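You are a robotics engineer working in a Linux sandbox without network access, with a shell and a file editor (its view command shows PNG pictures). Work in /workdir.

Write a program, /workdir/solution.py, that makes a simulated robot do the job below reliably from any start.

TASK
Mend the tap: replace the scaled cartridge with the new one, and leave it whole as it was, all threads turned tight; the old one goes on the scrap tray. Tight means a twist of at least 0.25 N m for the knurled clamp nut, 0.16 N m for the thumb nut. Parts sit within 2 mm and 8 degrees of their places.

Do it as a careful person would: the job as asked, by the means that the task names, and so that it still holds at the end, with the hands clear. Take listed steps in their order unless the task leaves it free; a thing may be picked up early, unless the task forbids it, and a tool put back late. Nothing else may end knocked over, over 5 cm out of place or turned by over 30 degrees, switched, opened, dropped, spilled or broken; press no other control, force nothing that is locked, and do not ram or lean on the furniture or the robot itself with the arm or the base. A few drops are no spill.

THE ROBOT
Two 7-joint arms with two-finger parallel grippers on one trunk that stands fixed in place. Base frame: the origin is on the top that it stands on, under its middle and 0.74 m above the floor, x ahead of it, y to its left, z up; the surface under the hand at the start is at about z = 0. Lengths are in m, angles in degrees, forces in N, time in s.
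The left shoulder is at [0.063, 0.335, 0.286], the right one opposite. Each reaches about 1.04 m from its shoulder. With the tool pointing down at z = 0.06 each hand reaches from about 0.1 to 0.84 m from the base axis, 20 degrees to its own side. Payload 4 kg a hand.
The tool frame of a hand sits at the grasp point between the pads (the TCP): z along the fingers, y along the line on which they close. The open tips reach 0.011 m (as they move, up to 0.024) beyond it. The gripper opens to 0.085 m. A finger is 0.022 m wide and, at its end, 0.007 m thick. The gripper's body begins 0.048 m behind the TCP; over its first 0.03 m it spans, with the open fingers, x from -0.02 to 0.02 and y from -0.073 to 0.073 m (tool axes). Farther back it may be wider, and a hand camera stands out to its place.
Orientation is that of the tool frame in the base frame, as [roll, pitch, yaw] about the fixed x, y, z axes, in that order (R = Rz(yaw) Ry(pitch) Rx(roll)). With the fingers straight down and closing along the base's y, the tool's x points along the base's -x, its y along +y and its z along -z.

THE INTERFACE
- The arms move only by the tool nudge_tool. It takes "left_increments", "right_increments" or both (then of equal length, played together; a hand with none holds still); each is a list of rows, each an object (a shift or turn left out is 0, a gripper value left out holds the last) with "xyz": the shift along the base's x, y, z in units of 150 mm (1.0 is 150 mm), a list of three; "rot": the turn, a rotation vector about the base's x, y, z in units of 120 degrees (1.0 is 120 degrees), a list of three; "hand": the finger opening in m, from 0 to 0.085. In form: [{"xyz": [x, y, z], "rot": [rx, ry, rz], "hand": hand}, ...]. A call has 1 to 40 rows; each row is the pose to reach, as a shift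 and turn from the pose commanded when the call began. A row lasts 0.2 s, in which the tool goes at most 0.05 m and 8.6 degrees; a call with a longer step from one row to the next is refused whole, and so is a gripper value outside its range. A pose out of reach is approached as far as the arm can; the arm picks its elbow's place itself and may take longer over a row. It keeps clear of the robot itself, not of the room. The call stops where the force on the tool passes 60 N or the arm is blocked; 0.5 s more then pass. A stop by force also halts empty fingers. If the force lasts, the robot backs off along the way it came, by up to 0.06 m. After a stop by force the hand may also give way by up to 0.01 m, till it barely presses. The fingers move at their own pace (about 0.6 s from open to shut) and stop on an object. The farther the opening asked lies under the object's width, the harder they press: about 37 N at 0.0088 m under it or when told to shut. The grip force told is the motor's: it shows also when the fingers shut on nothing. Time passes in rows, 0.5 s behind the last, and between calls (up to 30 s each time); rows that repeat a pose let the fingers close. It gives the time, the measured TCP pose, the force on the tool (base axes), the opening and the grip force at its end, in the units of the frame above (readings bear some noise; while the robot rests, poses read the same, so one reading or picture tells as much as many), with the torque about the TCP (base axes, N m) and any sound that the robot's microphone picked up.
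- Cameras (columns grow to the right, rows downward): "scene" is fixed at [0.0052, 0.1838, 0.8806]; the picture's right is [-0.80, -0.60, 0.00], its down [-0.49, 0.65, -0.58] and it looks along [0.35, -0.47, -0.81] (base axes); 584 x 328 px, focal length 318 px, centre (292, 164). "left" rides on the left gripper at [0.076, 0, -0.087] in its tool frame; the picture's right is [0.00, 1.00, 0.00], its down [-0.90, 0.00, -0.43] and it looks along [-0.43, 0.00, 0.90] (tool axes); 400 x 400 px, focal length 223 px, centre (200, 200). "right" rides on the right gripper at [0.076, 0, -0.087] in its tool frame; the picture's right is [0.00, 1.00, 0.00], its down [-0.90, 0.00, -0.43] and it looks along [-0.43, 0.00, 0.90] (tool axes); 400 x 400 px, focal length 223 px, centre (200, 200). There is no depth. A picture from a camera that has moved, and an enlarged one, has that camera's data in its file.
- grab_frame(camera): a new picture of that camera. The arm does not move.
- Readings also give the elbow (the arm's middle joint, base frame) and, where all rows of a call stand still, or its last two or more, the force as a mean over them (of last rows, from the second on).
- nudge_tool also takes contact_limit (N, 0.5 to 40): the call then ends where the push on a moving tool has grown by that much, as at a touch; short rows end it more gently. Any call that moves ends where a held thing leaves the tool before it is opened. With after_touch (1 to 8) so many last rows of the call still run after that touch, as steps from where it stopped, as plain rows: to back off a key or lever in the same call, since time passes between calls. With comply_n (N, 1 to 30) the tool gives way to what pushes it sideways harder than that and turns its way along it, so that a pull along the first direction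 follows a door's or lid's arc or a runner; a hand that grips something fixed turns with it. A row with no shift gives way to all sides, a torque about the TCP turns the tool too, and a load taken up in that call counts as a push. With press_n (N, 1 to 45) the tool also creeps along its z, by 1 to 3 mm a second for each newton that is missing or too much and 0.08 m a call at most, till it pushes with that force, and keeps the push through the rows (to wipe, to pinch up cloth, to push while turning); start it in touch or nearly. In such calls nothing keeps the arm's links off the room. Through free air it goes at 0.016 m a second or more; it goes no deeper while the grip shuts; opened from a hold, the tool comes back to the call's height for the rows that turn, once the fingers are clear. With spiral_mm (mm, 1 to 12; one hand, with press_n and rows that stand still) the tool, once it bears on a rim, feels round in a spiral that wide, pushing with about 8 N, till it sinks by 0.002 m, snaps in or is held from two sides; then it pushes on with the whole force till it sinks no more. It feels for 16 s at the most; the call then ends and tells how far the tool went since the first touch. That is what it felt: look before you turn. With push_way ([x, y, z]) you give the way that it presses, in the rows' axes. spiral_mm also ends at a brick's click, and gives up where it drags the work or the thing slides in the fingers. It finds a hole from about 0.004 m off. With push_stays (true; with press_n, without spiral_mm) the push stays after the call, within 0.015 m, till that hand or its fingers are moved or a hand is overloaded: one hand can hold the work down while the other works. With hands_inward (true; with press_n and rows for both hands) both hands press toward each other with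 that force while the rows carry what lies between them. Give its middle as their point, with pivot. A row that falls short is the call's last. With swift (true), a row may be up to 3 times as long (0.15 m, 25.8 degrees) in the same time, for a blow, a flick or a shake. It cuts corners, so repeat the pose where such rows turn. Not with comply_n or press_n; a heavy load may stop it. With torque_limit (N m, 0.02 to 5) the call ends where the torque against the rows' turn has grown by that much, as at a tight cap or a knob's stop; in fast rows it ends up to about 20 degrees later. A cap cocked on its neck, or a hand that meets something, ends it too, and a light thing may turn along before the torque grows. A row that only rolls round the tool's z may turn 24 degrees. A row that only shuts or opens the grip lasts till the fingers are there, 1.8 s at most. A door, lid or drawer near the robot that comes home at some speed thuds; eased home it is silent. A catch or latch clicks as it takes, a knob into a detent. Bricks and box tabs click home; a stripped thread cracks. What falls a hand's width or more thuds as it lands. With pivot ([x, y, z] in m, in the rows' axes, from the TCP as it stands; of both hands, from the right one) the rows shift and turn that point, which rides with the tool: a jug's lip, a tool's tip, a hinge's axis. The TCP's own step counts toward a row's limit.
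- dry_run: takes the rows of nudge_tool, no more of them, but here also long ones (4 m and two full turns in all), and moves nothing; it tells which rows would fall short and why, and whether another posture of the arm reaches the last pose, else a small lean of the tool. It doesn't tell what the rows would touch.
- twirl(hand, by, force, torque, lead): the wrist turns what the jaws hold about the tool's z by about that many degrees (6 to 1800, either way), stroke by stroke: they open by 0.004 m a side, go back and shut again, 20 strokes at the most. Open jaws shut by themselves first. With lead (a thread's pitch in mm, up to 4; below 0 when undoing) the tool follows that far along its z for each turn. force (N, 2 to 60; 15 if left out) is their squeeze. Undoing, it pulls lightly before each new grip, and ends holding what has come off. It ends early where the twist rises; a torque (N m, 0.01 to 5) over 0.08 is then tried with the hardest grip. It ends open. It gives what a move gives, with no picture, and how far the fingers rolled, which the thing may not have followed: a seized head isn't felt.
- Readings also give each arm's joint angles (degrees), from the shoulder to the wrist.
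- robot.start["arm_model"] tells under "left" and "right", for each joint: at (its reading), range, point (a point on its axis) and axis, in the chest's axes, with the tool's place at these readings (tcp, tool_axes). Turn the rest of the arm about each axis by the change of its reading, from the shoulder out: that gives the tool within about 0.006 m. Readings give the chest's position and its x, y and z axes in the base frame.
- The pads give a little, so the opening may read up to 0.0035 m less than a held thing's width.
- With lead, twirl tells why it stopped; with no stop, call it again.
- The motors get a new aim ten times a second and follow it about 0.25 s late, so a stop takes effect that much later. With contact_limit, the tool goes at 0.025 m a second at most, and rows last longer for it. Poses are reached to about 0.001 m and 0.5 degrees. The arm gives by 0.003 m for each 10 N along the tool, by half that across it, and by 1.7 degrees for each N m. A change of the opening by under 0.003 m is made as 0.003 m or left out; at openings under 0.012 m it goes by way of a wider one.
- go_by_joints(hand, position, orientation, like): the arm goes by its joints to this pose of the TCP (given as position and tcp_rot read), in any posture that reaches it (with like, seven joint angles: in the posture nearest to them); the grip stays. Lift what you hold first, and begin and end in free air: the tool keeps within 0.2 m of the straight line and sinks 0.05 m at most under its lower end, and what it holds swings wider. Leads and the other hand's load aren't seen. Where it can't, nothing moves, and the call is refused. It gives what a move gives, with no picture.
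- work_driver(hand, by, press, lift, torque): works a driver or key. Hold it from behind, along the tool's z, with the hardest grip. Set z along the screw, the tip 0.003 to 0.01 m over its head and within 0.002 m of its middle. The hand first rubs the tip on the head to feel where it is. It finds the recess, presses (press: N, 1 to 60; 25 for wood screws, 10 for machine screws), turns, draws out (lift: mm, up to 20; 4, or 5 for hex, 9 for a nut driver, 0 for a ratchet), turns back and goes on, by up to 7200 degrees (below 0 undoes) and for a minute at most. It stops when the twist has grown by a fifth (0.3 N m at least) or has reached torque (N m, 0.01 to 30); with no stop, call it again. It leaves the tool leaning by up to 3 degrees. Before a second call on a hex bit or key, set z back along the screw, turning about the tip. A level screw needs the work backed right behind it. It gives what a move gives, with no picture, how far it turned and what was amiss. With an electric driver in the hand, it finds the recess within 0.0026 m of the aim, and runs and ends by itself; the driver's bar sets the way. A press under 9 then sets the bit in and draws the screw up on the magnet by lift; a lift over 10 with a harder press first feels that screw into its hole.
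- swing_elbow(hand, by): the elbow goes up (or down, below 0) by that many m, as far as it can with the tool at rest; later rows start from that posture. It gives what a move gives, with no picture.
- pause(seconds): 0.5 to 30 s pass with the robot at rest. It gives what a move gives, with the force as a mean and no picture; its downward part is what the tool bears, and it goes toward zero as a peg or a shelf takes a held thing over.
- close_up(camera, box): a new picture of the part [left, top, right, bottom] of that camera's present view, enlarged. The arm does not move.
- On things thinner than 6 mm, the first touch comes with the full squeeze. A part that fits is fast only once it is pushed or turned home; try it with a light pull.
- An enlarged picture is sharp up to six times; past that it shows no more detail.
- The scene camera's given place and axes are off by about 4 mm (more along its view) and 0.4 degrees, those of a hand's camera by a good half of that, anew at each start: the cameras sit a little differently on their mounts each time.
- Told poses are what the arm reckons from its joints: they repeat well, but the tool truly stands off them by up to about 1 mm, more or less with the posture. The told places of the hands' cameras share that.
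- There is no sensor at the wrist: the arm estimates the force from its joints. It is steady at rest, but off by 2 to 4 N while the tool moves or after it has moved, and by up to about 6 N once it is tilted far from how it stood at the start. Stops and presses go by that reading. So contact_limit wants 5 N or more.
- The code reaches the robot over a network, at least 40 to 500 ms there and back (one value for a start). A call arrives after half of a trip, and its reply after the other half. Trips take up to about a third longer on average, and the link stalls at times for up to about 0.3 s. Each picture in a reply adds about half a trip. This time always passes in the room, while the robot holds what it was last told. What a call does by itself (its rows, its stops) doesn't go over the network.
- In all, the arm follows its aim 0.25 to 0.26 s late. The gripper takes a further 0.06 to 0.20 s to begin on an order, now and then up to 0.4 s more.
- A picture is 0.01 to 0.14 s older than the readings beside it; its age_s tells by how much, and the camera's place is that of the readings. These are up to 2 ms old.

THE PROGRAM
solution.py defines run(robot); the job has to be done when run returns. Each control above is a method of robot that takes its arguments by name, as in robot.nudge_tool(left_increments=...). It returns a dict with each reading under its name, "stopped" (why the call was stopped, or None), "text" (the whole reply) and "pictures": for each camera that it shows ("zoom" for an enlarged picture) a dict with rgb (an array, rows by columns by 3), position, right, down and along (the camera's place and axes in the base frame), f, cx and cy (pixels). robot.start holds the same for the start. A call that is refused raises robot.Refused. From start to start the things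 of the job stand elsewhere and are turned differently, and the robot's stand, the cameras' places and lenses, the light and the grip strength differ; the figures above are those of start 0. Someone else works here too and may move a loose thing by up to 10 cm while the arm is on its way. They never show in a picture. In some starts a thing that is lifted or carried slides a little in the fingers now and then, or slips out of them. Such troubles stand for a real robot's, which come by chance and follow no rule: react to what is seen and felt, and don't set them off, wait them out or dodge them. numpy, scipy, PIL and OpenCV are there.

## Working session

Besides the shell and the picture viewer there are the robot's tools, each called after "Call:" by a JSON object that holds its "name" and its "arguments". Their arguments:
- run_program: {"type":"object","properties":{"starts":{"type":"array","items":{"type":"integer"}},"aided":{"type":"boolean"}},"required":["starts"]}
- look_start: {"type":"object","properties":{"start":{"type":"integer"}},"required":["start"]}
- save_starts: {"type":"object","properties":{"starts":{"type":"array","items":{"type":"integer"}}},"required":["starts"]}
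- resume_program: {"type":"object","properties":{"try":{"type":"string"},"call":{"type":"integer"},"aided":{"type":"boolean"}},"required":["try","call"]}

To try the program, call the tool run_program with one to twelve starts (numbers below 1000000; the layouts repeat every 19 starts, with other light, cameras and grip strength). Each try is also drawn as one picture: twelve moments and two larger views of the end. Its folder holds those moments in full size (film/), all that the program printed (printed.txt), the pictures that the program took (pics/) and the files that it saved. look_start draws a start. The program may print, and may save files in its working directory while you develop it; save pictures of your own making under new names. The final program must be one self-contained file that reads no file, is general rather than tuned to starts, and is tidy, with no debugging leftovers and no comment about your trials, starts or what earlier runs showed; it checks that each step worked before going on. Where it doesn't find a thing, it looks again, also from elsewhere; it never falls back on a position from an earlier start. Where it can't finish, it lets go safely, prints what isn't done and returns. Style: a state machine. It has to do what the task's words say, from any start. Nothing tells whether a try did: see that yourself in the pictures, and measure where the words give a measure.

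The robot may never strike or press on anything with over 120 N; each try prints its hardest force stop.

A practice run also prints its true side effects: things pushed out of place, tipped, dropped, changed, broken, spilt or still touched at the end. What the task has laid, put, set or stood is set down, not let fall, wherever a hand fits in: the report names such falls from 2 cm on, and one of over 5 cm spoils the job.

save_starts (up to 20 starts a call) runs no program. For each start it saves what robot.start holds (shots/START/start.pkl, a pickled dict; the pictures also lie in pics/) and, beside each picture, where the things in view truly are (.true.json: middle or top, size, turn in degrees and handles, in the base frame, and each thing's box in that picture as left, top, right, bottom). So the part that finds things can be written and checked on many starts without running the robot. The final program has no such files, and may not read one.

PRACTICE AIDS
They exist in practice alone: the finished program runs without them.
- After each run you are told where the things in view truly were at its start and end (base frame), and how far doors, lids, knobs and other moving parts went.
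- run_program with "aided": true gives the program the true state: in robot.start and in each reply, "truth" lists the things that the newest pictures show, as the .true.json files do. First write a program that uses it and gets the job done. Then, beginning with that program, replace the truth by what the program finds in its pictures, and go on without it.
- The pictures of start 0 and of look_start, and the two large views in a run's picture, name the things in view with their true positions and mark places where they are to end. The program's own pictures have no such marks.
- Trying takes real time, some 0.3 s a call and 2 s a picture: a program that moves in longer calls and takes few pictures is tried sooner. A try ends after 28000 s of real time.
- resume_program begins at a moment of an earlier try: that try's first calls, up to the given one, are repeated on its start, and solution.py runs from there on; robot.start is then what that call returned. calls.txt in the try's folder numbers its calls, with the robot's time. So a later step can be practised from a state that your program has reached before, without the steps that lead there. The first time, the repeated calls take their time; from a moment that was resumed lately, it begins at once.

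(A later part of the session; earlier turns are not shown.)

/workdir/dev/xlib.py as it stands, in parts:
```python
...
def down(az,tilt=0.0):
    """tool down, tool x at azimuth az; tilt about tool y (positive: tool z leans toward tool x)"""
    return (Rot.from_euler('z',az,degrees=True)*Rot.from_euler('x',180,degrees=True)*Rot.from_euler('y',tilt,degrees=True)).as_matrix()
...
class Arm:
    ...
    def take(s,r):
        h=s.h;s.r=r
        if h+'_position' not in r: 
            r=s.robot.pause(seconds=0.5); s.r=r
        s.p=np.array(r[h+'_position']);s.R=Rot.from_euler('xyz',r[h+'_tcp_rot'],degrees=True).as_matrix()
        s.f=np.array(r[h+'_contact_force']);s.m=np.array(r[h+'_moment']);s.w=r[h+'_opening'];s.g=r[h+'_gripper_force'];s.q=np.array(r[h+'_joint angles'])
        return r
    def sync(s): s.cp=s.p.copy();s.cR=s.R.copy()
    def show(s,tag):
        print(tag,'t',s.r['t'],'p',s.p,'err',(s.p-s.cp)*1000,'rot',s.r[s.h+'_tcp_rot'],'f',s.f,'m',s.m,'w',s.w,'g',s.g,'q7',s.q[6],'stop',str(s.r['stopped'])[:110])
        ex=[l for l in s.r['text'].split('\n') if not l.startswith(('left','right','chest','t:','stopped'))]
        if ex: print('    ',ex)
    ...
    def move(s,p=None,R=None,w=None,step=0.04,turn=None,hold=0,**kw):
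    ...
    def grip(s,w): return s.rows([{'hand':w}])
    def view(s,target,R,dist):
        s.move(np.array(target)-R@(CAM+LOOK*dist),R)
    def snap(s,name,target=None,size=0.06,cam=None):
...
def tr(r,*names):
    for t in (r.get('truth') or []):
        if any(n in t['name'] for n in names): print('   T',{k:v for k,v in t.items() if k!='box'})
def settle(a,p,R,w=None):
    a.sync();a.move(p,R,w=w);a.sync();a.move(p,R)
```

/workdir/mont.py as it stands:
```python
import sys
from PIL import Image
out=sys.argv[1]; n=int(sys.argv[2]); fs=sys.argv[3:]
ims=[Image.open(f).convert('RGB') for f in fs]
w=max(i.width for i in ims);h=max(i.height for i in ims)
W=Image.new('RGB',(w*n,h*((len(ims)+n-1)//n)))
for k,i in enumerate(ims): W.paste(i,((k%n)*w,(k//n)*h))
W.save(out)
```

Call:
{"name": "resume_program", "arguments": {"try": "006_start0", "call": 72, "aided": true}}

```text
start 0: the program ran to its end; ended at 414 s after 25 calls; force stops 0; side effects: none; picture: runs/007_start0/film.png
truly, at the start (base frame, m): new cartridge middle [0.266, 0.008, 0.036], turned -88.0 degrees; tap lever middle [0.27, -0.14, 0.149], turned -90.0 degrees; dome cover middle [0.308, -0.14, 0.12], turned -90.0 degrees; thumb nut middle [0.308, -0.14, 0.159], turned -90.0 degrees; scrap tray middle [0.248, -0.362, 0.014], turned -21.0 degrees; mixer tap leaflet middle [0.561, -0.24, 0.133], turned -91.0 degrees; folded blue t-shirt middle [0.594, 0.244, 0.03], turned 91.0 degrees; folded grey t-shirt middle [0.598, 0.251, 0.01], turned 89.0 degrees; spare mixer tap middle [0.29, -0.14, 0.058], turned -90.0 degrees; blue spares tray middle [0.267, 0.028, 0.006], turned -88.0 degrees; yellow whale t-shirt middle [0.604, -0.547, 0.033], its own corners (two of the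 hem, then the upper outer ends) [[0.692, -0.512, 0.013], [0.61, -0.507, 0.002], [0.527, -0.479, 0.004], [0.639, -0.639, 0.001]], the middle of its top edge [0.523, -0.585, 0.006], 21% lying open
truly, at the end (base frame, m): new cartridge middle [0.266, 0.008, 0.036], turned -88.0 degrees; tap lever middle [0.376, 0.129, 0.007], turned -90.0 degrees; knurled clamp nut middle [0.36, 0.198, 0.013], turned 0.0 degrees; dome cover middle [0.4, -0.05, 0.018], turned -90.0 degrees; thumb nut middle [0.4, 0.02, 0.007], turned 0.0 degrees; scaled cartridge middle [0.307, -0.139, 0.128], turned -90.0 degrees; scrap tray middle [0.248, -0.362, 0.014], turned -21.0 degrees; spare mixer tap middle [0.291, -0.139, 0.058], turned -90.0 degrees; blue spares tray middle [0.267, 0.028, 0.006], turned -88.0 degrees; mixer tap leaflet middle [0.561, -0.24, 0.133], turned -91.0 degrees
e': [0.308, -0.139, 0.123], 'size': [0.041, 0.039, 0.025], 'yaw': -90.0, 'tilt': 0, 'foot_top_z': [0.111, 0.136]}
   T {'name': 'spare mixer tap', 'centre': [0.291, -0.139, 0.058], 'size': [0.136, 0.185, 0.116], 'yaw': -90.0, 'tilt': 0, 'foot_top_z': [0.0, 0.116]}
tw t 367.8 p [ 0.3089 -0.1387  0.1392] err [0.7 0.8 5.2] rot [-179.8, 0.7, 90.1] f [ 2.  1. -2.] m [-0.18  0.2  -0.2 ] w 0.0584 g 0.0 q7 -135.1 stop None
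     ['fingers rolled: -360.0', 'strokes: 3']
   T {'name': 'knurled clamp nut', 'centre': [0.308, -0.139, 0.125], 'size': [0.041, 0.039, 0.025], 'yaw': -90.0, 'tilt': 0, 'foot_top_z': [0.112, 0.137]}
   T {'name': 'spare mixer tap', 'centre': [0.291, -0.139, 0.058], 'size': [0.136, 0.185, 0.116], 'yaw': -90.0, 'tilt': 0, 'foot_top_z': [0.0, 0.116]}
tw t 388.7 p [ 0.3095 -0.1387  0.1457] err [ 1.3  0.8 11.7] rot [-179.4, 0.4, 140.2] f [ 2.4  2.8 -1.5] m [-0.37  0.61 -0.19] w 0.0392 g 36.3 q7 -172.4 stop it has come off its thread and is still held
     ['fingers rolled: -230.0', 'strokes: 2']
   T {'name': 'knurled clamp nut', 'centre': [0.308, -0.139, 0.13], 'size': [0.041, 0.039, 0.025], 'yaw': 140.0, 'tilt': 2, 'foot_top_z': [0.117, 0.144]}
   T {'name': 'spare mixer tap', 'centre': [0.291, -0.139, 0.058], 'size': [0.136, 0.185, 0.116], 'yaw': -90.0, 'tilt': 0, 'foot_top_z': [0.0, 0.116]}
up t 391.9 p [ 0.3092 -0.1391  0.2058] err [-0.3 -0.4  0.1] rot [-179.3, 0.5, 140.3] f [ 3.   1.5 -1.8] m [-0.4   0.72 -0.17] w 0.0392 g 36.8 q7 -173.5 stop None
   T {'name': 'knurled clamp nut', 'centre': [0.308, -0.14, 0.195], 'size': [0.041, 0.039, 0.025], 'yaw': 0.0, 'tilt': 1, 'foot_top_z': [0.182, 0.208]}
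   T {'name': 'scaled cartridge', 'centre': [0.307, -0.139, 0.128], 'size': [0.025, 0.028, 0.064], 'yaw': -90.0, 'tilt': 0, 'foot_top_z': [0.096, 0.16]}
   T {'name': 'spare mixer tap', 'centre': [0.291, -0.139, 0.058], 'size': [0.136, 0.185, 0.116], 'yaw': -90.0, 'tilt': 0, 'foot_top_z': [0.0, 0.116]}
touch t 403.8 p [0.3598 0.1989 0.0278] err [0. 0. 0.] rot [180.0, 0.1, 0.1] f [ 1.5  2.  -1.8] m [-0.36  0.2  -0.01] w 0.0392 g 37.1 q7 4.6 stop stopped in row 9 (left hand): the force on the tool changed by as much as was asked; the commanded pose now li
   T {'name': 'knurled clamp nut', 'centre': [0.36, 0.198, 0.013], 'size': [0.041, 0.039, 0.025], 'yaw': 0.0, 'tilt': 0, 'foot_top_z': [0.0, 0.025]}
   T {'name': 'scaled cartridge', 'centre': [0.307, -0.139, 0.128], 'size': [0.025, 0.028, 0.064], 'yaw': -90.0, 'tilt': 0, 'foot_top_z': [0.096, 0.16]}
```

```bash
cd /workdir/runs/007_start0; head -7 printed.txt | cut -c1-250; tail -2 calls.txt; python3 ../../mont.py ../../v/a.png 3 g1.png g4.png inhand_clamp.png side_cart.png park_clamp.png cart_top.png
```

```text
dn t 262.0 p [ 0.3084 -0.1401  0.1345] err [ 0.2 -0.6  0.5] rot [179.8, -0.1, -89.8] f [ 1.7  0.7 -0.6] m [-0.34  0.31  0.09] w 0.0604 g 0.1 q7 28.8 stop None
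tw t 290.5 p [ 0.3087 -0.1393  0.136 ] err [0.5 0.2 2. ] rot [179.5, -0.1, 90.4] f [ 0.6  0.9 -1.5] m [-0.23  0.22  0.05] w 0.0584 g 0.1 q7 -130.0 stop None
     ['fingers rolled: -360.0', 'strokes: 3']
   T {'name': 'knurled clamp nut', 'centre': [0.308, -0.139, 0.122], 'size': [0.041, 0.039, 0.025], 'yaw': -90.0, 'tilt': 0, 'foot_top_z': [0.109, 0.134]}
   T {'name': 'spare mixer tap', 'centre': [0.291, -0.139, 0.058], 'size': [0.136, 0.185, 0.116], 'yaw': -90.0, 'tilt': 0, 'foot_top_z': [0.0, 0.116]}
tw t 329.0 p [ 0.3091 -0.14    0.1377] err [ 0.9 -0.5  3.7] rot [-179.6, -0.4, 90.1] f [ 2.6  1.2 -1.4] m [-0.12  0.48  0.08] w 0.0584 g 0.0 q7 -133.4 stop None
     ['fingers rolled: -360.0', 'strokes: 3']
96 413.5 s nudge_tool
97 413.6 s close_up
```

View /workdir/v/a.png

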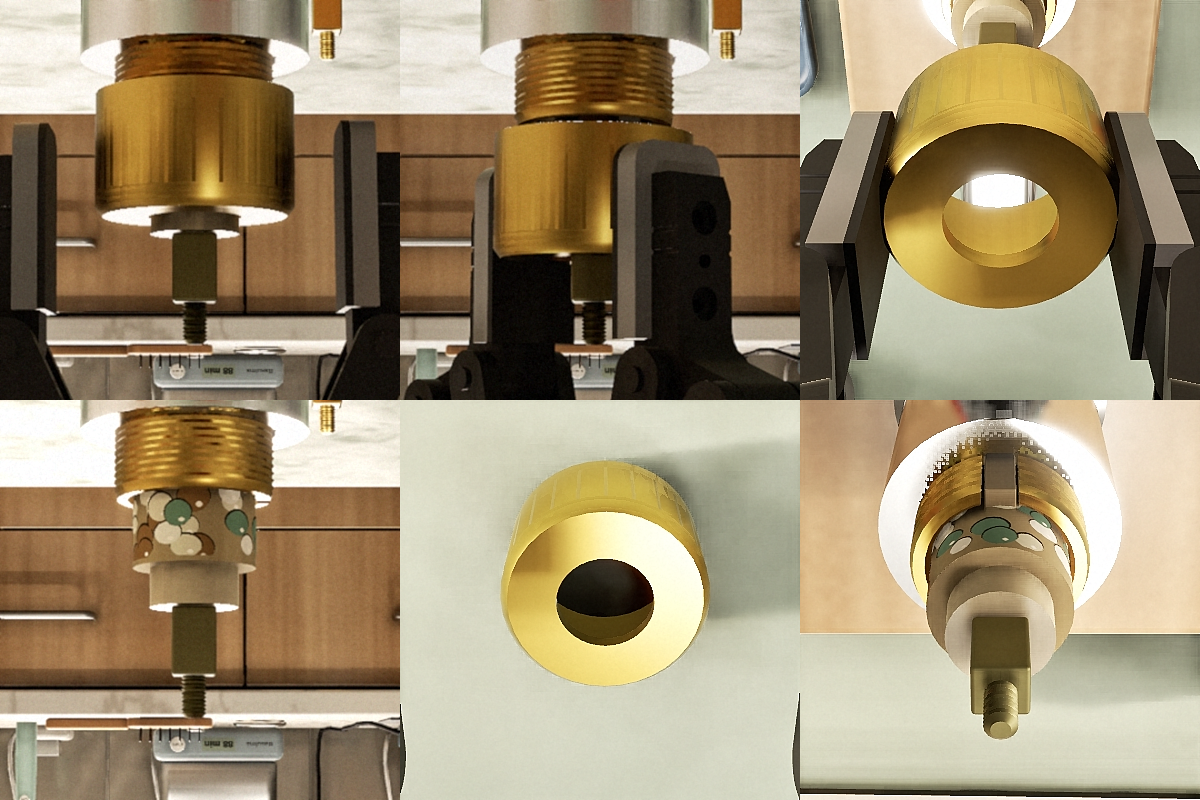

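```bash
cd /workdir; cat > dev/e6.py <<'E'
def run(robot):
    a=Arm(robot,'left');b=Arm(robot,'right')
    tap=np.array([0.3082,-0.1393,0.0])
    settle(a,tap+[0,0,0.19],down(-180),w=0.05)
    a.move(tap+[0,0,0.142]);a.show('dn');a.grip(0);a.show('grip')
    for k in range(5):
        a.move(a.cp+[0,0,0.003]);a.show('pull')
    a.move(tap+[0,0,0.20],step=0.005,contact_limit=25);a.show('up')
    tr(a.snap('inhand_old',a.p-[0,0,0.015],0.08),'scaled')
    P=np.array([0.18,0.0,0])
    a.move(P+[0,0,0.20]);a.move(P+[0,0,0.06]);a.move(P+[0,0,0.04],step=0.002,contact_limit=6);a.show('touch')
    a.grip(0.05);a.move(P+[0,0,0.10]);tr(a.snap('park_old',P+[0,0,0.03],0.09),'scaled')
    a.move(P+[0,0,0.18]);a.move(tap+[0,0,0.17],w=0.06)
    tr(a.snap('seat',tap+[0,0,0.11],0.06),'spare mi')
    a.move(tap+[0.06,0,0.19],down(-180,25))
    tr(a.snap('seat2',tap+[0,0,0.11],0.06),'spare mi')
    C=np.array([0.2675,0.008,0])
    a.move(C+[0,0,0.19],down(-178));a.move(C+[0,0,0.10])
    tr(a.snap('new',C+[0,0,0.035],0.08),'new')
    a.move(C+[0,0,0.050],w=0.05);a.grip(0);a.show('grip')
    a.move(C+[0,0,0.19]);a.move(tap+[0,0,0.18],down(-180))
    tr(a.snap('inhand_new',a.p-[0,0,0.015],0.08),'new')
    tr(b.snap('side_new',tap+[0,0,0.15],0.1))
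E
cat dev/xlib.py dev/e6.py > solution.py
```

```text
(no output)
```

Call:
{"name": "resume_program", "arguments": {"try": "007_start0", "call": 96, "aided": true}}

```text
start 0: the program crashed; ended at 429 s after 14 calls; force stops 1, the hardest at 82 N; side effects: spare tap was pushed out of place; old cartridge is still touched; picture: runs/008_start0/film.png
truly, at the start (base frame, m): new cartridge middle [0.266, 0.008, 0.036], turned -88.0 degrees; tap lever middle [0.27, -0.14, 0.149], turned -90.0 degrees; dome cover middle [0.308, -0.14, 0.12], turned -90.0 degrees; thumb nut middle [0.308, -0.14, 0.159], turned -90.0 degrees; scrap tray middle [0.248, -0.362, 0.014], turned -21.0 degrees; mixer tap leaflet middle [0.561, -0.24, 0.133], turned -91.0 degrees; folded blue t-shirt middle [0.594, 0.244, 0.03], turned 91.0 degrees; folded grey t-shirt middle [0.598, 0.251, 0.01], turned 89.0 degrees; spare mixer tap middle [0.29, -0.14, 0.058], turned -90.0 degrees; blue spares tray middle [0.267, 0.028, 0.006], turned -88.0 degrees; yellow whale t-shirt middle [0.604, -0.547, 0.033], its own corners (two of the hem, then the upper outer ends) [[0.692, -0.512, 0.013], [0.61, -0.507, 0.002], [0.527, -0.479, 0.004], [0.639, -0.639, 0.001]], the middle of its top edge [0.523, -0.585, 0.006], 21% lying open
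truly, at the end (base frame, m): new cartridge middle [0.305, 0.047, 0.018], turned -18.0 degrees; tap lever middle [0.376, 0.129, 0.007], turned -90.0 degrees; knurled clamp nut middle [0.36, 0.198, 0.013], turned 0.0 degrees; dome cover middle [0.402, -0.048, 0.018], turned -87.0 degrees; thumb nut middle [0.4, 0.02, 0.007], turned 0.0 degrees; scaled cartridge middle [0.185, -0.004, 0.136], turned -90.0 degrees; scrap tray middle [0.248, -0.362, 0.014], turned -21.0 degrees; spare mixer tap middle [0.175, -0.004, 0.064], turned -93.0 degrees; blue spares tray middle [0.276, 0.023, 0.006], turned -92.0 degrees; mixer tap leaflet middle [0.561, -0.24, 0.133], turned -91.0 degrees; yellow whale t-shirt middle [0.604, -0.547, 0.033], its own corners (two of the hem, then the upper outer ends) [[0.692, -0.512, 0.013], [0.61, -0.507, 0.002], [0.527, -0.479, 0.004], [0.639, -0.639, 0.001]], the middle of its top edge [0.523, -0.585, 0.006], 21% lying open
dn t 416.5 p [ 0.3079 -0.1392  0.1421] err [-0.3  0.1  0.1] rot [-179.8, 0.2, 180.0] f [ 0.7  1.4 -0.6] m [-0.31  0.07  0.09] w 0.0504 g 0.1 q7 108.1 stop None
grip t 417.7 p [ 0.3079 -0.1392  0.1421] err [-0.3  0.1  0.1] rot [-179.8, 0.2, 180.0] f [ 0.3  1.3 -0.9] m [-0.34  0.03  0.08] w 0.0248 g 36.6 q7 108.1 stop None
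pull t 418.5 p [ 0.3079 -0.1392  0.1421] err [-0.3  0.1 -2.9] rot [-179.8, 0.2, 180.0] f [ 1.6 -0.2 -7.7] m [-0.4   0.06  0.06] w 0.0248 g 36.4 q7 108.1 stop None
pull t 419.3 p [ 0.3075 -0.139   0.1449] err [-0.7  0.3 -3.1] rot [-179.9, 0.1, 180.0] f [ 0.8  0.3 -9.3] m [-0.32  0.06 -0.09] w 0.0248 g 37.1 q7 108.1 stop None
pull t 420.1 p [ 0.3078 -0.1391  0.1464] err [-0.4  0.2 -4.6] rot [180.0, 0.1, -180.0] f [  0.1   1.4 -14.4] m [-0.34  0.06 -0.14] w 0.0248 g 37.1 q7 108.2 stop None
pull t 420.8 p [ 0.3075 -0.139   0.1492] err [-0.7  0.3 -4.8] rot [-179.9, 0.1, -180.0] f [  0.5   0.5 -15.6] m [-0.3   0.04 -0.12] w 0.0248 g 36.6 q7 108.2 stop None
pull t 421.6 p [ 0.3076 -0.1392  0.1524] err [-0.6  0.1 -4.6] rot [-179.9, 0.2, -180.0] f [  1.4   0.3 -15.7] m [-0.35  0.09 -0.1 ] w 0.0248 g 36.7 q7 108.2 stop None
up t 424.7 p [ 0.3079 -0.1389  0.2004] err [-0.3  0.4  0.4] rot [-179.9, -0.1, -180.0] f [  1.6   1.  -15.6] m [-0.36  0.17 -0.05] w 0.0248 g 36.7 q7 109.9 stop None
   T {'name': 'scaled cartridge', 'centre': [0.306, -0.139, 0.186], 'size': [0.025, 0.028, 0.064], 'yaw': -90.0, 'tilt': 2, 'foot_top_z': [0.154, 0.219]}
Traceback (most recent call last):
  File "solution.py", line 79, in run
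    a.move(P+[0,0,0.20]);a.move(P+[0,0,0.06]);a.move(P+[0,0,0.04],step=0.002,contact_limit=6);a.show('touch')
                                              ~~~~~~^^^^^^^^^^^^^^^^^^^^^^^^^^^^^^^^^^^^^^^^^
  File "solution.py", line 41, in move
    r=s.rows(rows,**kw)
  File "solution.py", line 25, in rows
    return s.take(s.robot.nudge_tool(**{s.h+'_increments':rows},**kw))
                  ~~~~~~~~~~~~~~~~~~^^^^^^^^^^^^^^^^^^^^^^^^^^^^^^^^^
Refused: the rows must be a list of 1 to 40 entries
```

```bash
cd /workdir; cat > dev/geo.py <<'E'
import numpy as np,pickle
np.set_printoptions(precision=4,suppress=True,linewidth=200)
def L(f): return pickle.load(open(f,'rb'))
def ray(c,u,v): 
    d=c['along']+c['right']*(u-c['cx'])/c['f']+c['down']*(v-c['cy'])/c['f'];return d
def atz(c,u,v,z): d=ray(c,u,v);return c['position']+d*(z-c['position'][2])/d[2]
def aty(c,u,v,y): d=ray(c,u,v);return c['position']+d*(y-c['position'][1])/d[1]
def tri(*obs):
    A=np.zeros((3,3));b=np.zeros(3)
    for c,u,v in obs:
        d=ray(c,u,v);d/=np.linalg.norm(d);M=np.eye(3)-np.outer(d,d);A+=M;b+=M@c['position']
    return np.linalg.solve(A,b)
E
cd dev; python3 -c "
from geo import *
a=L('../runs/003_start0/full-180.pkl');b=L('../runs/003_start0/full0.pkl');s=L('../runs/005_start0/side_full.pkl')
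print(tri((a,140,62),(b,249,227)),tri((a,262,62),(b,151,226)),tri((a,152,210),(b,258,92)),tri((a,249,209),(b,140,91)))
c=L('../runs/005_start0/side_lever.pkl')
for u,v in [(175,55),(175,5),(395,82),(395,35),(55,97),(175,97),(365,222),(365,243),(165,215),(165,237)]: print(u,v,aty(c,u,v,-0.14)-[0.308,-0.14,0])
"; cd ..
cat > dev/e7.py <<'E'
def run(robot):
    a=Arm(robot,'left');b=Arm(robot,'right')
    tap=np.array([0.3082,-0.1393,0.0])
    phi=-60;th=38;u=np.array([np.cos(np.radians(phi)),np.sin(np.radians(phi)),0])
    Rb=down(phi,-th)
    tip=tap+u*0.022+[0,0,0.024]
    pb=tip-Rb@[0.011,0,0.011]
    b.move(pb-Rb[:,2]*0.16+[0,0,0.03],Rb);b.show('b0')
    a.move(tap+[0,0,0.22],down(-90));a.move(R=down(0));a.move(tap+[0.0,0.0,0.22],down(60,-20))
    a.snap('handb')
    a.move(tap+[0,0,0.19],down(110),w=0.05);a.show('a')
    b.move(pb-Rb[:,2]*0.08+[0,0,0.008]);b.move(pb+[0,0,0.008],contact_limit=8,step=0.005);b.show('b1')
    b.move(pb-[0,0,0.008],contact_limit=8,step=0.002);b.show('b2')
    b.move(hold=5,press_n=35,push_way=[0,0,-1],push_stays=True);b.show('b3')
    a.move(tap+[0,0,0.142],contact_limit=8,step=0.005);a.show('dn');a.grip(0);a.show('grip')
    tr(a.snap('sc',tap+[0,0,0.12],0.3,cam='scene'),'spare mi')
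    b.snap('bview')
    for k in range(12):
        a.move(a.cp+[0,0,0.0015]);a.show('pull');b.take(a.r);print('    b',b.p,b.f)
        if 'heard' in a.r: break
    tr(a.snap('inhand_old',a.p-[0,0,0.015],0.08),'scaled','spare mi')
E
cat dev/xlib.py dev/e7.py > solution.py
```

```text
[ 0.2021 -0.2105  0.0229] [ 0.2013 -0.0692  0.0187] [ 0.3849 -0.2084  0.0234] [ 0.3856 -0.0695  0.0186]
175 55 [-0.0212  0.      0.0797]
175 5 [-0.0214  0.      0.0598]
395 82 [-0.1054  0.      0.0905]
395 35 [-0.1062  0.      0.0719]
55 97 [0.0248 0.     0.0961]
175 97 [-0.021   0.      0.0962]
365 222 [-0.0918  0.      0.1442]
365 243 [-0.0915  0.      0.1521]
165 215 [-0.0168  0.      0.1414]
165 237 [-0.0167  0.      0.1497]
```

Call:
{"name": "resume_program", "arguments": {"try": "007_start0", "call": 96, "aided": true}}

```text
start 0: the program ran to its end; ended at 447 s after 28 calls; force stops 0; side effects: spare tap is still touched; old cartridge is still touched; picture: runs/009_start0/film.png
truly, at the start (base frame, m): new cartridge middle [0.266, 0.008, 0.036], turned -88.0 degrees; tap lever middle [0.27, -0.14, 0.149], turned -90.0 degrees; dome cover middle [0.308, -0.14, 0.12], turned -90.0 degrees; thumb nut middle [0.308, -0.14, 0.159], turned -90.0 degrees; scrap tray middle [0.248, -0.362, 0.014], turned -21.0 degrees; mixer tap leaflet middle [0.561, -0.24, 0.133], turned -91.0 degrees; folded blue t-shirt middle [0.594, 0.244, 0.03], turned 91.0 degrees; folded grey t-shirt middle [0.598, 0.251, 0.01], turned 89.0 degrees; spare mixer tap middle [0.29, -0.14, 0.058], turned -90.0 degrees; blue spares tray middle [0.267, 0.028, 0.006], turned -88.0 degrees; yellow whale t-shirt middle [0.604, -0.547, 0.033], its own corners (two of the hem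, then the upper outer ends) [[0.692, -0.512, 0.013], [0.61, -0.507, 0.002], [0.527, -0.479, 0.004], [0.639, -0.639, 0.001]], the middle of its top edge [0.523, -0.585, 0.006], 21% lying open
truly, at the end (base frame, m): tap lever middle [0.376, 0.129, 0.007], turned -90.0 degrees; knurled clamp nut middle [0.36, 0.198, 0.013], turned 0.0 degrees; dome cover middle [0.4, -0.05, 0.018], turned -90.0 degrees; thumb nut middle [0.4, 0.02, 0.007], turned 0.0 degrees; scaled cartridge middle [0.306, -0.139, 0.14], turned -90.0 degrees; scrap tray middle [0.248, -0.362, 0.014], turned -21.0 degrees; spare mixer tap middle [0.291, -0.139, 0.058], turned -90.0 degrees; blue spares tray middle [0.267, 0.028, 0.006], turned -88.0 degrees; mixer tap leaflet middle [0.561, -0.24, 0.133], turned -91.0 degrees
one
    b [ 0.3186 -0.1564  0.0454] [-2.4 -0.9 35.2]
pull t 440.2 p [ 0.3081 -0.1392  0.1441] err [-0.1  0.1 -2.4] rot [179.8, 0.0, 110.0] f [ 2.   0.  -8.1] m [-0.14  0.22  0.06] w 0.0248 g 36.5 q7 -144.4 stop None
    b [ 0.3186 -0.1564  0.0454] [-1.2 -0.9 36.5]
pull t 441.0 p [ 0.3078 -0.1392  0.1456] err [-0.4  0.1 -2.4] rot [179.7, -0.1, 110.0] f [ 2.9  1.  -9.1] m [ 0.01  0.17 -0.01] w 0.0248 g 36.6 q7 -144.7 stop None
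    b [ 0.3185 -0.1564  0.0454] [-2.4 -0.8 35.2]
pull t 441.8 p [ 0.3082 -0.1394  0.1469] err [ 0.  -0.1 -2.6] rot [179.7, 0.0, 109.9] f [ 2.   0.4 -9.4] m [-0.04  0.18  0.07] w 0.0248 g 36.9 q7 -144.6 stop None
    b [ 0.3185 -0.1564  0.0454] [-2.5 -1.  34.9]
pull t 442.5 p [ 0.3082 -0.1393  0.147 ] err [ 0.  0. -4.] rot [179.8, 0.0, 110.0] f [  2.2  -0.5 -12.7] m [-0.05  0.16 -0.02] w 0.0248 g 37.2 q7 -144.6 stop None
    b [ 0.3186 -0.1564  0.0454] [-1.3 -1.1 36.5]
pull t 443.3 p [ 0.3082 -0.1393  0.147 ] err [ 0.   0.  -5.5] rot [179.8, 0.0, 110.0] f [  2.6  -1.4 -17.2] m [-0.17  0.21 -0.04] w 0.0248 g 37.1 q7 -144.6 stop None
    b [ 0.3185 -0.1564  0.0453] [-2.3 -0.8 35.3]
pull t 444.1 p [ 0.3082 -0.1391  0.1476] err [ 0.   0.2 -6.4] rot [179.7, 0.0, 110.0] f [  3.4  -0.6 -18.1] m [-0.15  0.21 -0.03] w 0.0248 g 36.6 q7 -144.8 stop None
    b [ 0.3185 -0.1564  0.0453] [-1.9 -1.  35.8]
pull t 444.9 p [ 0.3083 -0.1392  0.1496] err [ 0.1  0.1 -5.9] rot [179.6, -0.1, 110.0] f [  3.5  -0.3 -18.2] m [-0.07  0.21 -0.03] w 0.0248 g 36.7 q7 -144.9 stop None
    b [ 0.3186 -0.1564  0.0453] [-1.1 -1.  36.5]
pull t 445.7 p [ 0.3083 -0.1395  0.1511] err [ 0.1 -0.2 -5.9] rot [179.6, -0.1, 110.0] f [  3.7  -0.2 -18.2] m [-0.07  0.26 -0.04] w 0.0248 g 37.0 q7 -145.0 stop None
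    b [ 0.3185 -0.1564  0.0453] [-2.  -0.9 35.5]
pull t 446.4 p [ 0.308  -0.1394  0.1528] err [-0.2 -0.1 -5.7] rot [179.6, -0.1, 110.0] f [  4.    0.2 -18.2] m [-0.13  0.3  -0.02] w 0.0248 g 36.9 q7 -145.1 stop None
    b [ 0.3185 -0.1564  0.0453] [-2.7 -0.8 35.1]
pull t 447.2 p [ 0.3082 -0.1393  0.1538] err [ 0.   0.  -6.2] rot [179.6, -0.1, 110.0] f [  4.2  -0.4 -18.1] m [-0.06  0.32 -0.05] w 0.0248 g 37.2 q7 -145.1 stop None
    b [ 0.3185 -0.1564  0.0453] [-1.3 -1.  36.3]
   T {'name': 'scaled cartridge', 'centre': [0.306, -0.139, 0.14], 'size': [0.025, 0.028, 0.064], 'yaw': -90.0, 'tilt': 1, 'foot_top_z': [0.107, 0.172]}
   T {'name': 'spare mixer tap', 'centre': [0.291, -0.139, 0.058], 'size': [0.136, 0.185, 0.116], 'yaw': -90.0, 'tilt': 0, 'foot_top_z': [0.0, 0.116]}
```

```bash
cd /workdir/runs/009_start0; head -11 printed.txt | cut -c1-300; tail -2 calls.txt; python3 ../../mont.py ../../v/a.png 2 handb.png sc.png bview.png inhand_old.png
```

```text
b0 t 415.1 p [ 0.3677 -0.242   0.1951] err [ 0.195   0.0193 -0.4221] rot [-180.0, 37.8, -60.0] f [-1.8  0.7  0. ] m [-0.31 -0.19 -0.27] w 0.0853 g 0.1 q7 -25.4 stop None
a t 425.2 p [ 0.3077 -0.1399  0.1907] err [-0.5 -0.6  0.7] rot [179.8, -0.1, 109.9] f [-0.1  2.  -0.4] m [-0.41  0.17  0.11] w 0.0504 g 0.1 q7 -146.5 stop None
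b1 t 430.4 p [ 0.3177 -0.1568  0.0475] err [-0.5521 -0.0893  0.0596] rot [179.9, 38.1, -60.2] f [-2.1  0.7  0.5] m [-0.28 -0.16 -0.15] w 0.0853 g 0.1 q7 -9.4 stop None
b2 t 431.7 p [ 0.3187 -0.1565  0.0454] err [0. 0. 0.] rot [180.0, 38.1, -60.1] f [-1.4  0.3  1.2] m [-0.16 -0.12 -0.17] w 0.0853 g 1.0 q7 -9.1 stop stopped in row 4 (right hand): the force on the tool changed by as much as was asked; the commanded pose now l
b3 t 433.5 p [ 0.3186 -0.1564  0.0453] err [0. 0. 0.] rot [180.0, 38.3, -60.1] f [-1.7 -0.9 35.2] m [-0.31  0.   -0.23] w 0.0856 g 0.9 q7 -8.9 stop None
dn t 436.1 p [ 0.3082 -0.1391  0.1423] err [0.  0.2 0.3] rot [179.9, -0.1, 110.0] f [ 1.8 -0.2 -0.6] m [-0.08  0.4   0.28] w 0.0504 g 0.0 q7 -144.3 stop None
grip t 437.2 p [ 0.3084 -0.1394  0.1427] err [ 0.2 -0.1  0.7] rot [179.8, 0.0, 110.0] f [ 3.   1.1 -0.3] m [-0.04  0.25  0.15] w 0.0248 g 36.8 q7 -144.4 stop None
   T {'name': 'spare mixer tap', 'centre': [0.291, -0.139, 0.058], 'size': [0.136, 0.185, 0.116], 'yaw': -90.0, 'tilt': 0, 'foot_top_z': [0.0, 0.116]}
pull t 438.6 p [ 0.3083 -0.1394  0.1427] err [ 0.1 -0.1 -0.8] rot [179.7, -0.1, 110.0] f [ 3.4  0.7 -2.1] m [-0.04  0.2   0.16] w 0.0248 g 37.2 q7 -144.5 stop None
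    b [ 0.3186 -0.1564  0.0454] [-1.1 -0.8 36.1]
pull t 439.4 p [ 0.3083 -0.1394  0.1427] err [ 0.1 -0.1 -2.3] rot [179.7, 0.0, 110.0] f [ 2.8 -1.1 -7.2] m [-0.09  0.18  0.18] w 0.0248 g 36.7 q7 -144.4 stop None
123 447.2 s nudge_tool
124 447.3 s close_up
```

View /workdir/v/a.png

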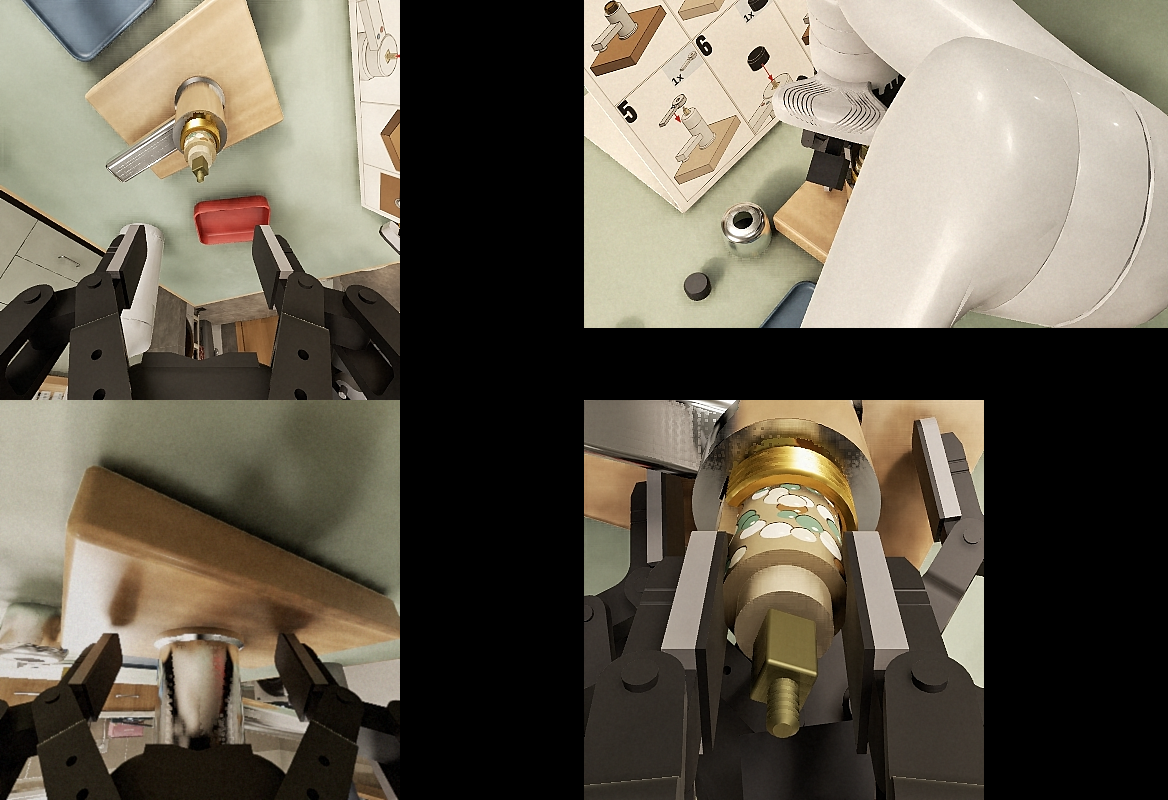

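View /workdir/runs/009_start0/film.png

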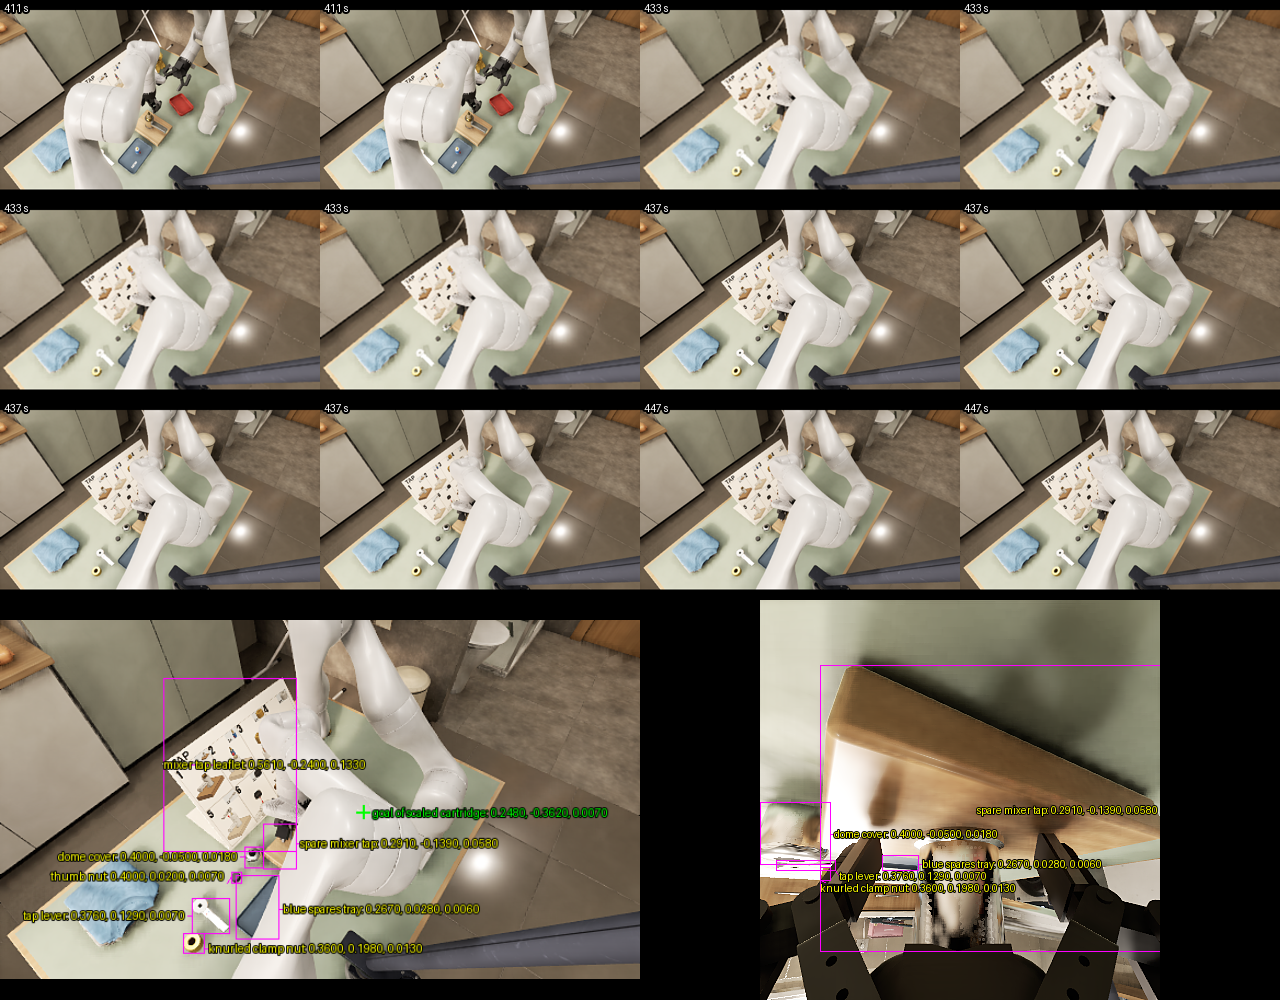

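```bash
cd /workdir; cat > dev/e8.py <<'E'
def run(robot):
    a=Arm(robot,'left');b=Arm(robot,'right')
    tap=np.array([0.3082,-0.1393,0.0])
    a.cp=tap+[0,0,0.160]
    for k in range(6):
        a.move(a.cp+[0,0,0.0025]);print('pull',a.p[2],a.f,a.r.get('heard'))
    a.move(tap+[0,0,0.20]);a.move(tap+[-0.03,0.06,0.22])
    tr(a.snap('inhand_old',a.p-[0,0,0.015],0.08),'scaled','spare mi')
    for phi,th,d in ((-60,38,0.035),(-60,38,0.028),(-60,45,0.022),(-45,38,0.022)):
        b.sync();b.move(b.cp+[0,0,0.02]);b.sync()
        u=np.array([np.cos(np.radians(phi)),np.sin(np.radians(phi)),0])
        Rb=down(phi,-th)
        tip=tap+u*d+[0,0,0.024]
        pb=tip-Rb@[0.011,0,0.011]
        b.move(pb+[0,0,0.012],Rb,contact_limit=8,step=0.005)
        b.move(pb-[0,0,0.008],contact_limit=8,step=0.002);print(phi,th,d,b.p+b.R@[0.011,0,0.011]-tap,b.f,b.m,b.g)
    b.move(b.cp+[0,0,0.01]);b.move(b.cp-b.cR[:,2]*0.15)
    b.view(tap+[0,0,0.135],down(-90,-58),0.30)
    P=np.array([0.16,0.0,0])
    a.move(P+[0,0,0.20],down(0));a.move(R=down(-90));a.move(R=down(-180));a.move(P+[0,0,0.06]);a.move(P+[0,0,0.04],step=0.002,contact_limit=6);a.show('touch')
    a.grip(0.05);a.move(P+[0,0,0.10]);tr(a.snap('park_old',P+[0,0,0.03],0.09),'scaled')
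    a.move(P+[0,0,0.18]);a.move(tap+[0,0,0.17],w=0.06)
    tr(a.snap('seat',tap+[0,0,0.11],0.06),'spare mi')
    a.move(tap+[0.04,0,0.19],down(-180,25))
    tr(a.snap('seat2',tap+[0,0,0.11],0.06),'spare mi')
    C=np.array([0.2675,0.008,0])
    a.move(C+[0,0,0.19],down(-178));a.move(C+[0,0,0.10])
    tr(a.snap('new',C+[0,0,0.035],0.08),'new')
    a.move(C+[0,0,0.050],w=0.05);a.grip(0);a.show('grip')
    a.move(C+[0,0,0.19]);a.move(tap+[0,0,0.18],down(-180))
    tr(a.snap('inhand_new',a.p-[0,0,0.015],0.08),'new')
    tr(b.snap('side_new',tap+[0,0,0.15],0.1))
E
cat dev/xlib.py dev/e8.py > solution.py
```

```text
(no output)
```

Call:
{"name": "resume_program", "arguments": {"try": "009_start0", "call": 123, "aided": true}}

```text
start 0: the program ran to its end; ended at 504 s after 46 calls; force stops 0; side effects: new cartridge is still touched; picture: runs/010_start0/film.png
truly, at the start (base frame, m): new cartridge middle [0.266, 0.008, 0.036], turned -88.0 degrees; tap lever middle [0.27, -0.14, 0.149], turned -90.0 degrees; dome cover middle [0.308, -0.14, 0.12], turned -90.0 degrees; thumb nut middle [0.308, -0.14, 0.159], turned -90.0 degrees; scrap tray middle [0.248, -0.362, 0.014], turned -21.0 degrees; mixer tap leaflet middle [0.561, -0.24, 0.133], turned -91.0 degrees; folded blue t-shirt middle [0.594, 0.244, 0.03], turned 91.0 degrees; folded grey t-shirt middle [0.598, 0.251, 0.01], turned 89.0 degrees; spare mixer tap middle [0.29, -0.14, 0.058], turned -90.0 degrees; blue spares tray middle [0.267, 0.028, 0.006], turned -88.0 degrees; yellow whale t-shirt middle [0.604, -0.547, 0.033], its own corners (two of the hem, then the upper outer ends) [[0.692, -0.512, 0.013], [0.61, -0.507, 0.002], [0.527, -0.479, 0.004], [0.639, -0.639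, 0.001]], the middle of its top edge [0.523, -0.585, 0.006], 21% lying open
truly, at the end (base frame, m): new cartridge middle [0.307, -0.14, 0.165], turned -90.0 degrees; tap lever middle [0.376, 0.129, 0.007], turned -90.0 degrees; knurled clamp nut middle [0.36, 0.198, 0.013], turned 0.0 degrees; dome cover middle [0.4, -0.05, 0.018], turned -90.0 degrees; thumb nut middle [0.4, 0.02, 0.007], turned 0.0 degrees; scaled cartridge middle [0.158, -0.001, 0.032], turned -19.0 degrees; scrap tray middle [0.248, -0.362, 0.014], turned -21.0 degrees; spare mixer tap middle [0.291, -0.139, 0.058], turned -90.0 degrees; blue spares tray middle [0.267, 0.028, 0.006], turned -88.0 degrees; mixer tap leaflet middle [0.561, -0.24, 0.133], turned -91.0 degrees; yellow whale t-shirt middle [0.604, -0.547, 0.033], its own corners (two of the hem, then the upper outer ends) [[0.692, -0.512, 0.013], [0.61, -0.507, 0.002], [0.527, -0.479, 0.004], [0.639, -0.639, 0.001]], the middle of its top edge [0.523, -0.585, 0.006], 21% lying open
pull 0.1609 [ 2.   0.9 -0.3] None
pull 0.1656 [ 2.5  1.1 -0.1] None
pull 0.1681 [ 1.8  1.4 -1. ] None
pull 0.1705 [ 1.8  1.8 -0.7] None
pull 0.1732 [ 1.5  1.6 -0.7] None
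pull 0.1756 [ 2.   1.4 -0.5] None
   T {'name': 'scaled cartridge', 'centre': [0.275, -0.079, 0.206], 'size': [0.025, 0.028, 0.064], 'yaw': -90.0, 'tilt': 1, 'foot_top_z': [0.174, 0.239]}
   T {'name': 'spare mixer tap', 'centre': [0.291, -0.139, 0.058], 'size': [0.136, 0.185, 0.116], 'yaw': -90.0, 'tilt': 0, 'foot_top_z': [0.0, 0.116]}
-60 38 0.035 [ 0.0178 -0.0303  0.03  ] [0.  1.5 2. ] [-0.46 -0.06 -0.06] 0.6
-60 38 0.028 [ 0.014  -0.0241  0.0301] [-1.   0.1  1.7] [-0.28 -0.21 -0.16] 0.1
-60 45 0.022 [ 0.0113 -0.0194  0.0301] [-1.9  3.2  0.7] [-0.52 -0.17 -0.21] 0.2
-45 38 0.022 [ 0.0159 -0.0155  0.0301] [-1.6  1.5  0.8] [-0.38 -0.13 -0.05] 0.3
touch t 488.3 p [0.1593 0.0008 0.0465] err [0. 0. 0.] rot [-179.7, 0.2, -179.9] f [-0.2 -0.3 -1. ] m [-0.09  0.14 -0.02] w 0.0248 g 36.6 q7 105.6 stop stopped in row 10 (left hand): the force on the tool changed by as much as was asked; the commanded pose now l
   T {'name': 'scaled cartridge', 'centre': [0.158, -0.001, 0.032], 'size': [0.025, 0.028, 0.064], 'yaw': -19.0, 'tilt': 0, 'foot_top_z': [0.0, 0.064]}
   T {'name': 'spare mixer tap', 'centre': [0.291, -0.139, 0.058], 'size': [0.136, 0.185, 0.116], 'yaw': -90.0, 'tilt': 0, 'foot_top_z': [0.0, 0.116]}
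   T {'name': 'spare mixer tap', 'centre': [0.291, -0.139, 0.058], 'size': [0.136, 0.185, 0.116], 'yaw': -90.0, 'tilt': 0, 'foot_top_z': [0.0, 0.116]}
   T {'name': 'new cartridge', 'centre': [0.266, 0.008, 0.036], 'size': [0.025, 0.028, 0.064], 'yaw': -88.0, 'tilt': 0, 'foot_top_z': [0.004, 0.068]}
grip t 501.1 p [0.2676 0.0079 0.05  ] err [ 0.1 -0.1  0. ] rot [-179.9, -0.2, -177.9] f [ 2.3 -0.9 -2.2] m [-0.04  0.37  0.15] w 0.0248 g 36.9 q7 119.4 stop None
   T {'name': 'new cartridge', 'centre': [0.307, -0.14, 0.165], 'size': [0.025, 0.028, 0.064], 'yaw': -90.0, 'tilt': 0, 'foot_top_z': [0.133, 0.198]}
```

```bash
cd /workdir/runs/010_start0; tail -3 calls.txt; python3 ../../mont.py ../../v/a.png 3 park_old.png seat.png seat2.png new.png inhand_new.png side_new.png
```

```text
167 504.0 s nudge_tool
168 504.1 s close_up
169 504.4 s close_up
```

View /workdir/v/a.png

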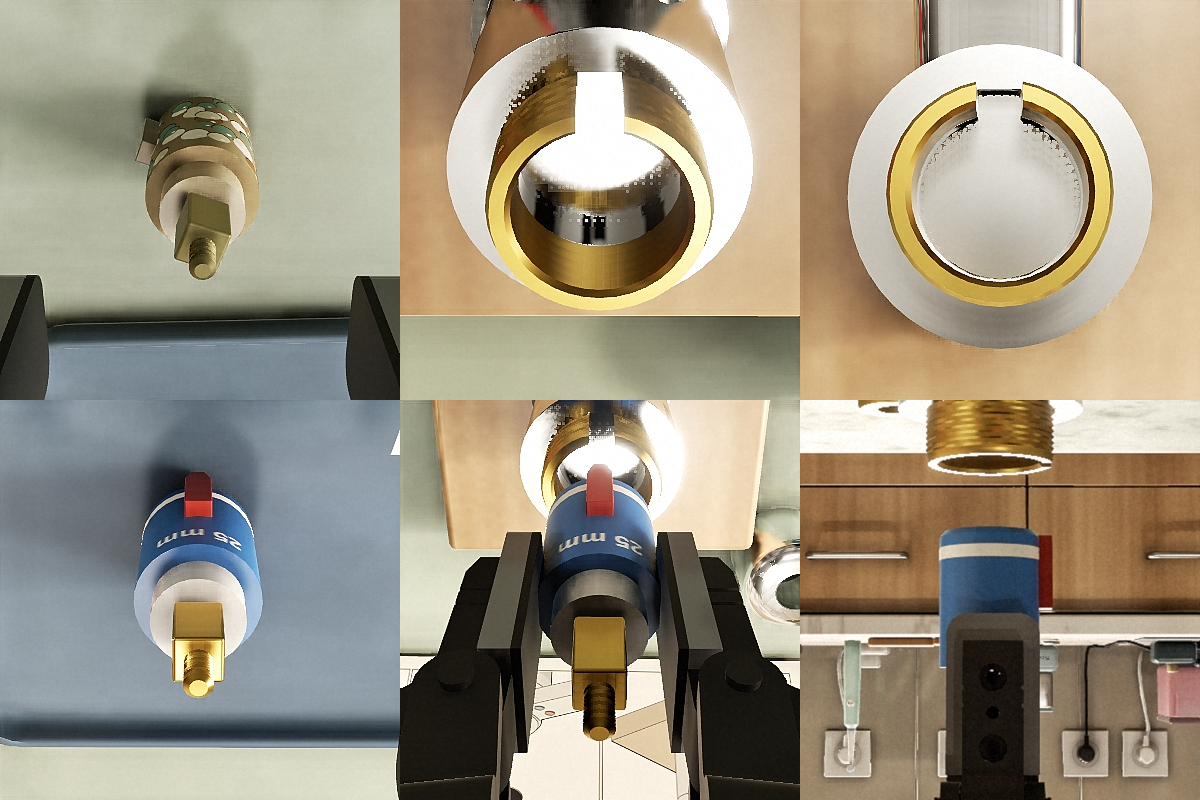

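```bash
cd /workdir; cat > dev/e9.py <<'E'
def run(robot):
    a=Arm(robot,'left');b=Arm(robot,'right')
    tap=np.array([0.3082,-0.1393,0.0])
    a.cp=tap+[0,0,0.18];a.cR=down(-180)
    a.move(tap+[0,0,0.167])
    a.move(tap+[0,0,0.138],step=0.002,contact_limit=7);a.show('c1')
    a.move(hold=5,press_n=15);a.show('p15')
    a.move(hold=5,press_n=30);a.show('p30')
    a.grip(0.05);a.sync();a.move(tap+[0,0,0.20]);tr(a.snap('new_in',tap+[0,0,0.13],0.07),'new','spare mi')
    P=np.array([0.36,0.1985,0])
    a.move(P+[0,0,0.2],down(-90),w=0.06);a.move(P+[0,0,0.06]);a.move(P+[0,0,0.028]);a.grip(0);a.show('g')
    a.move(P+[0,0,0.2]);a.move(tap+[0,0,0.2],down(0))
    a.move(tap+[0,0,0.13],step=0.002,contact_limit=7);a.show('c2')
    tr(b.snap('s1',tap+[0,0,0.13],0.08),'clamp')
    for k in range(6):
        r=a.take(robot.twirl(hand='left',by=540,lead=1.5,force=30,torque=0.4));a.show('tw');print(r['stopped'])
        r=b.snap('g%d'%(k+1),tap+[0,0,0.13],0.08);tr(r,'clamp','spare mi')
        if a.r['stopped']: break
    a.sync();a.move(a.cp+[0,0,0.07])
E
cat dev/xlib.py dev/e9.py > solution.py
```

```text
(no output)
```

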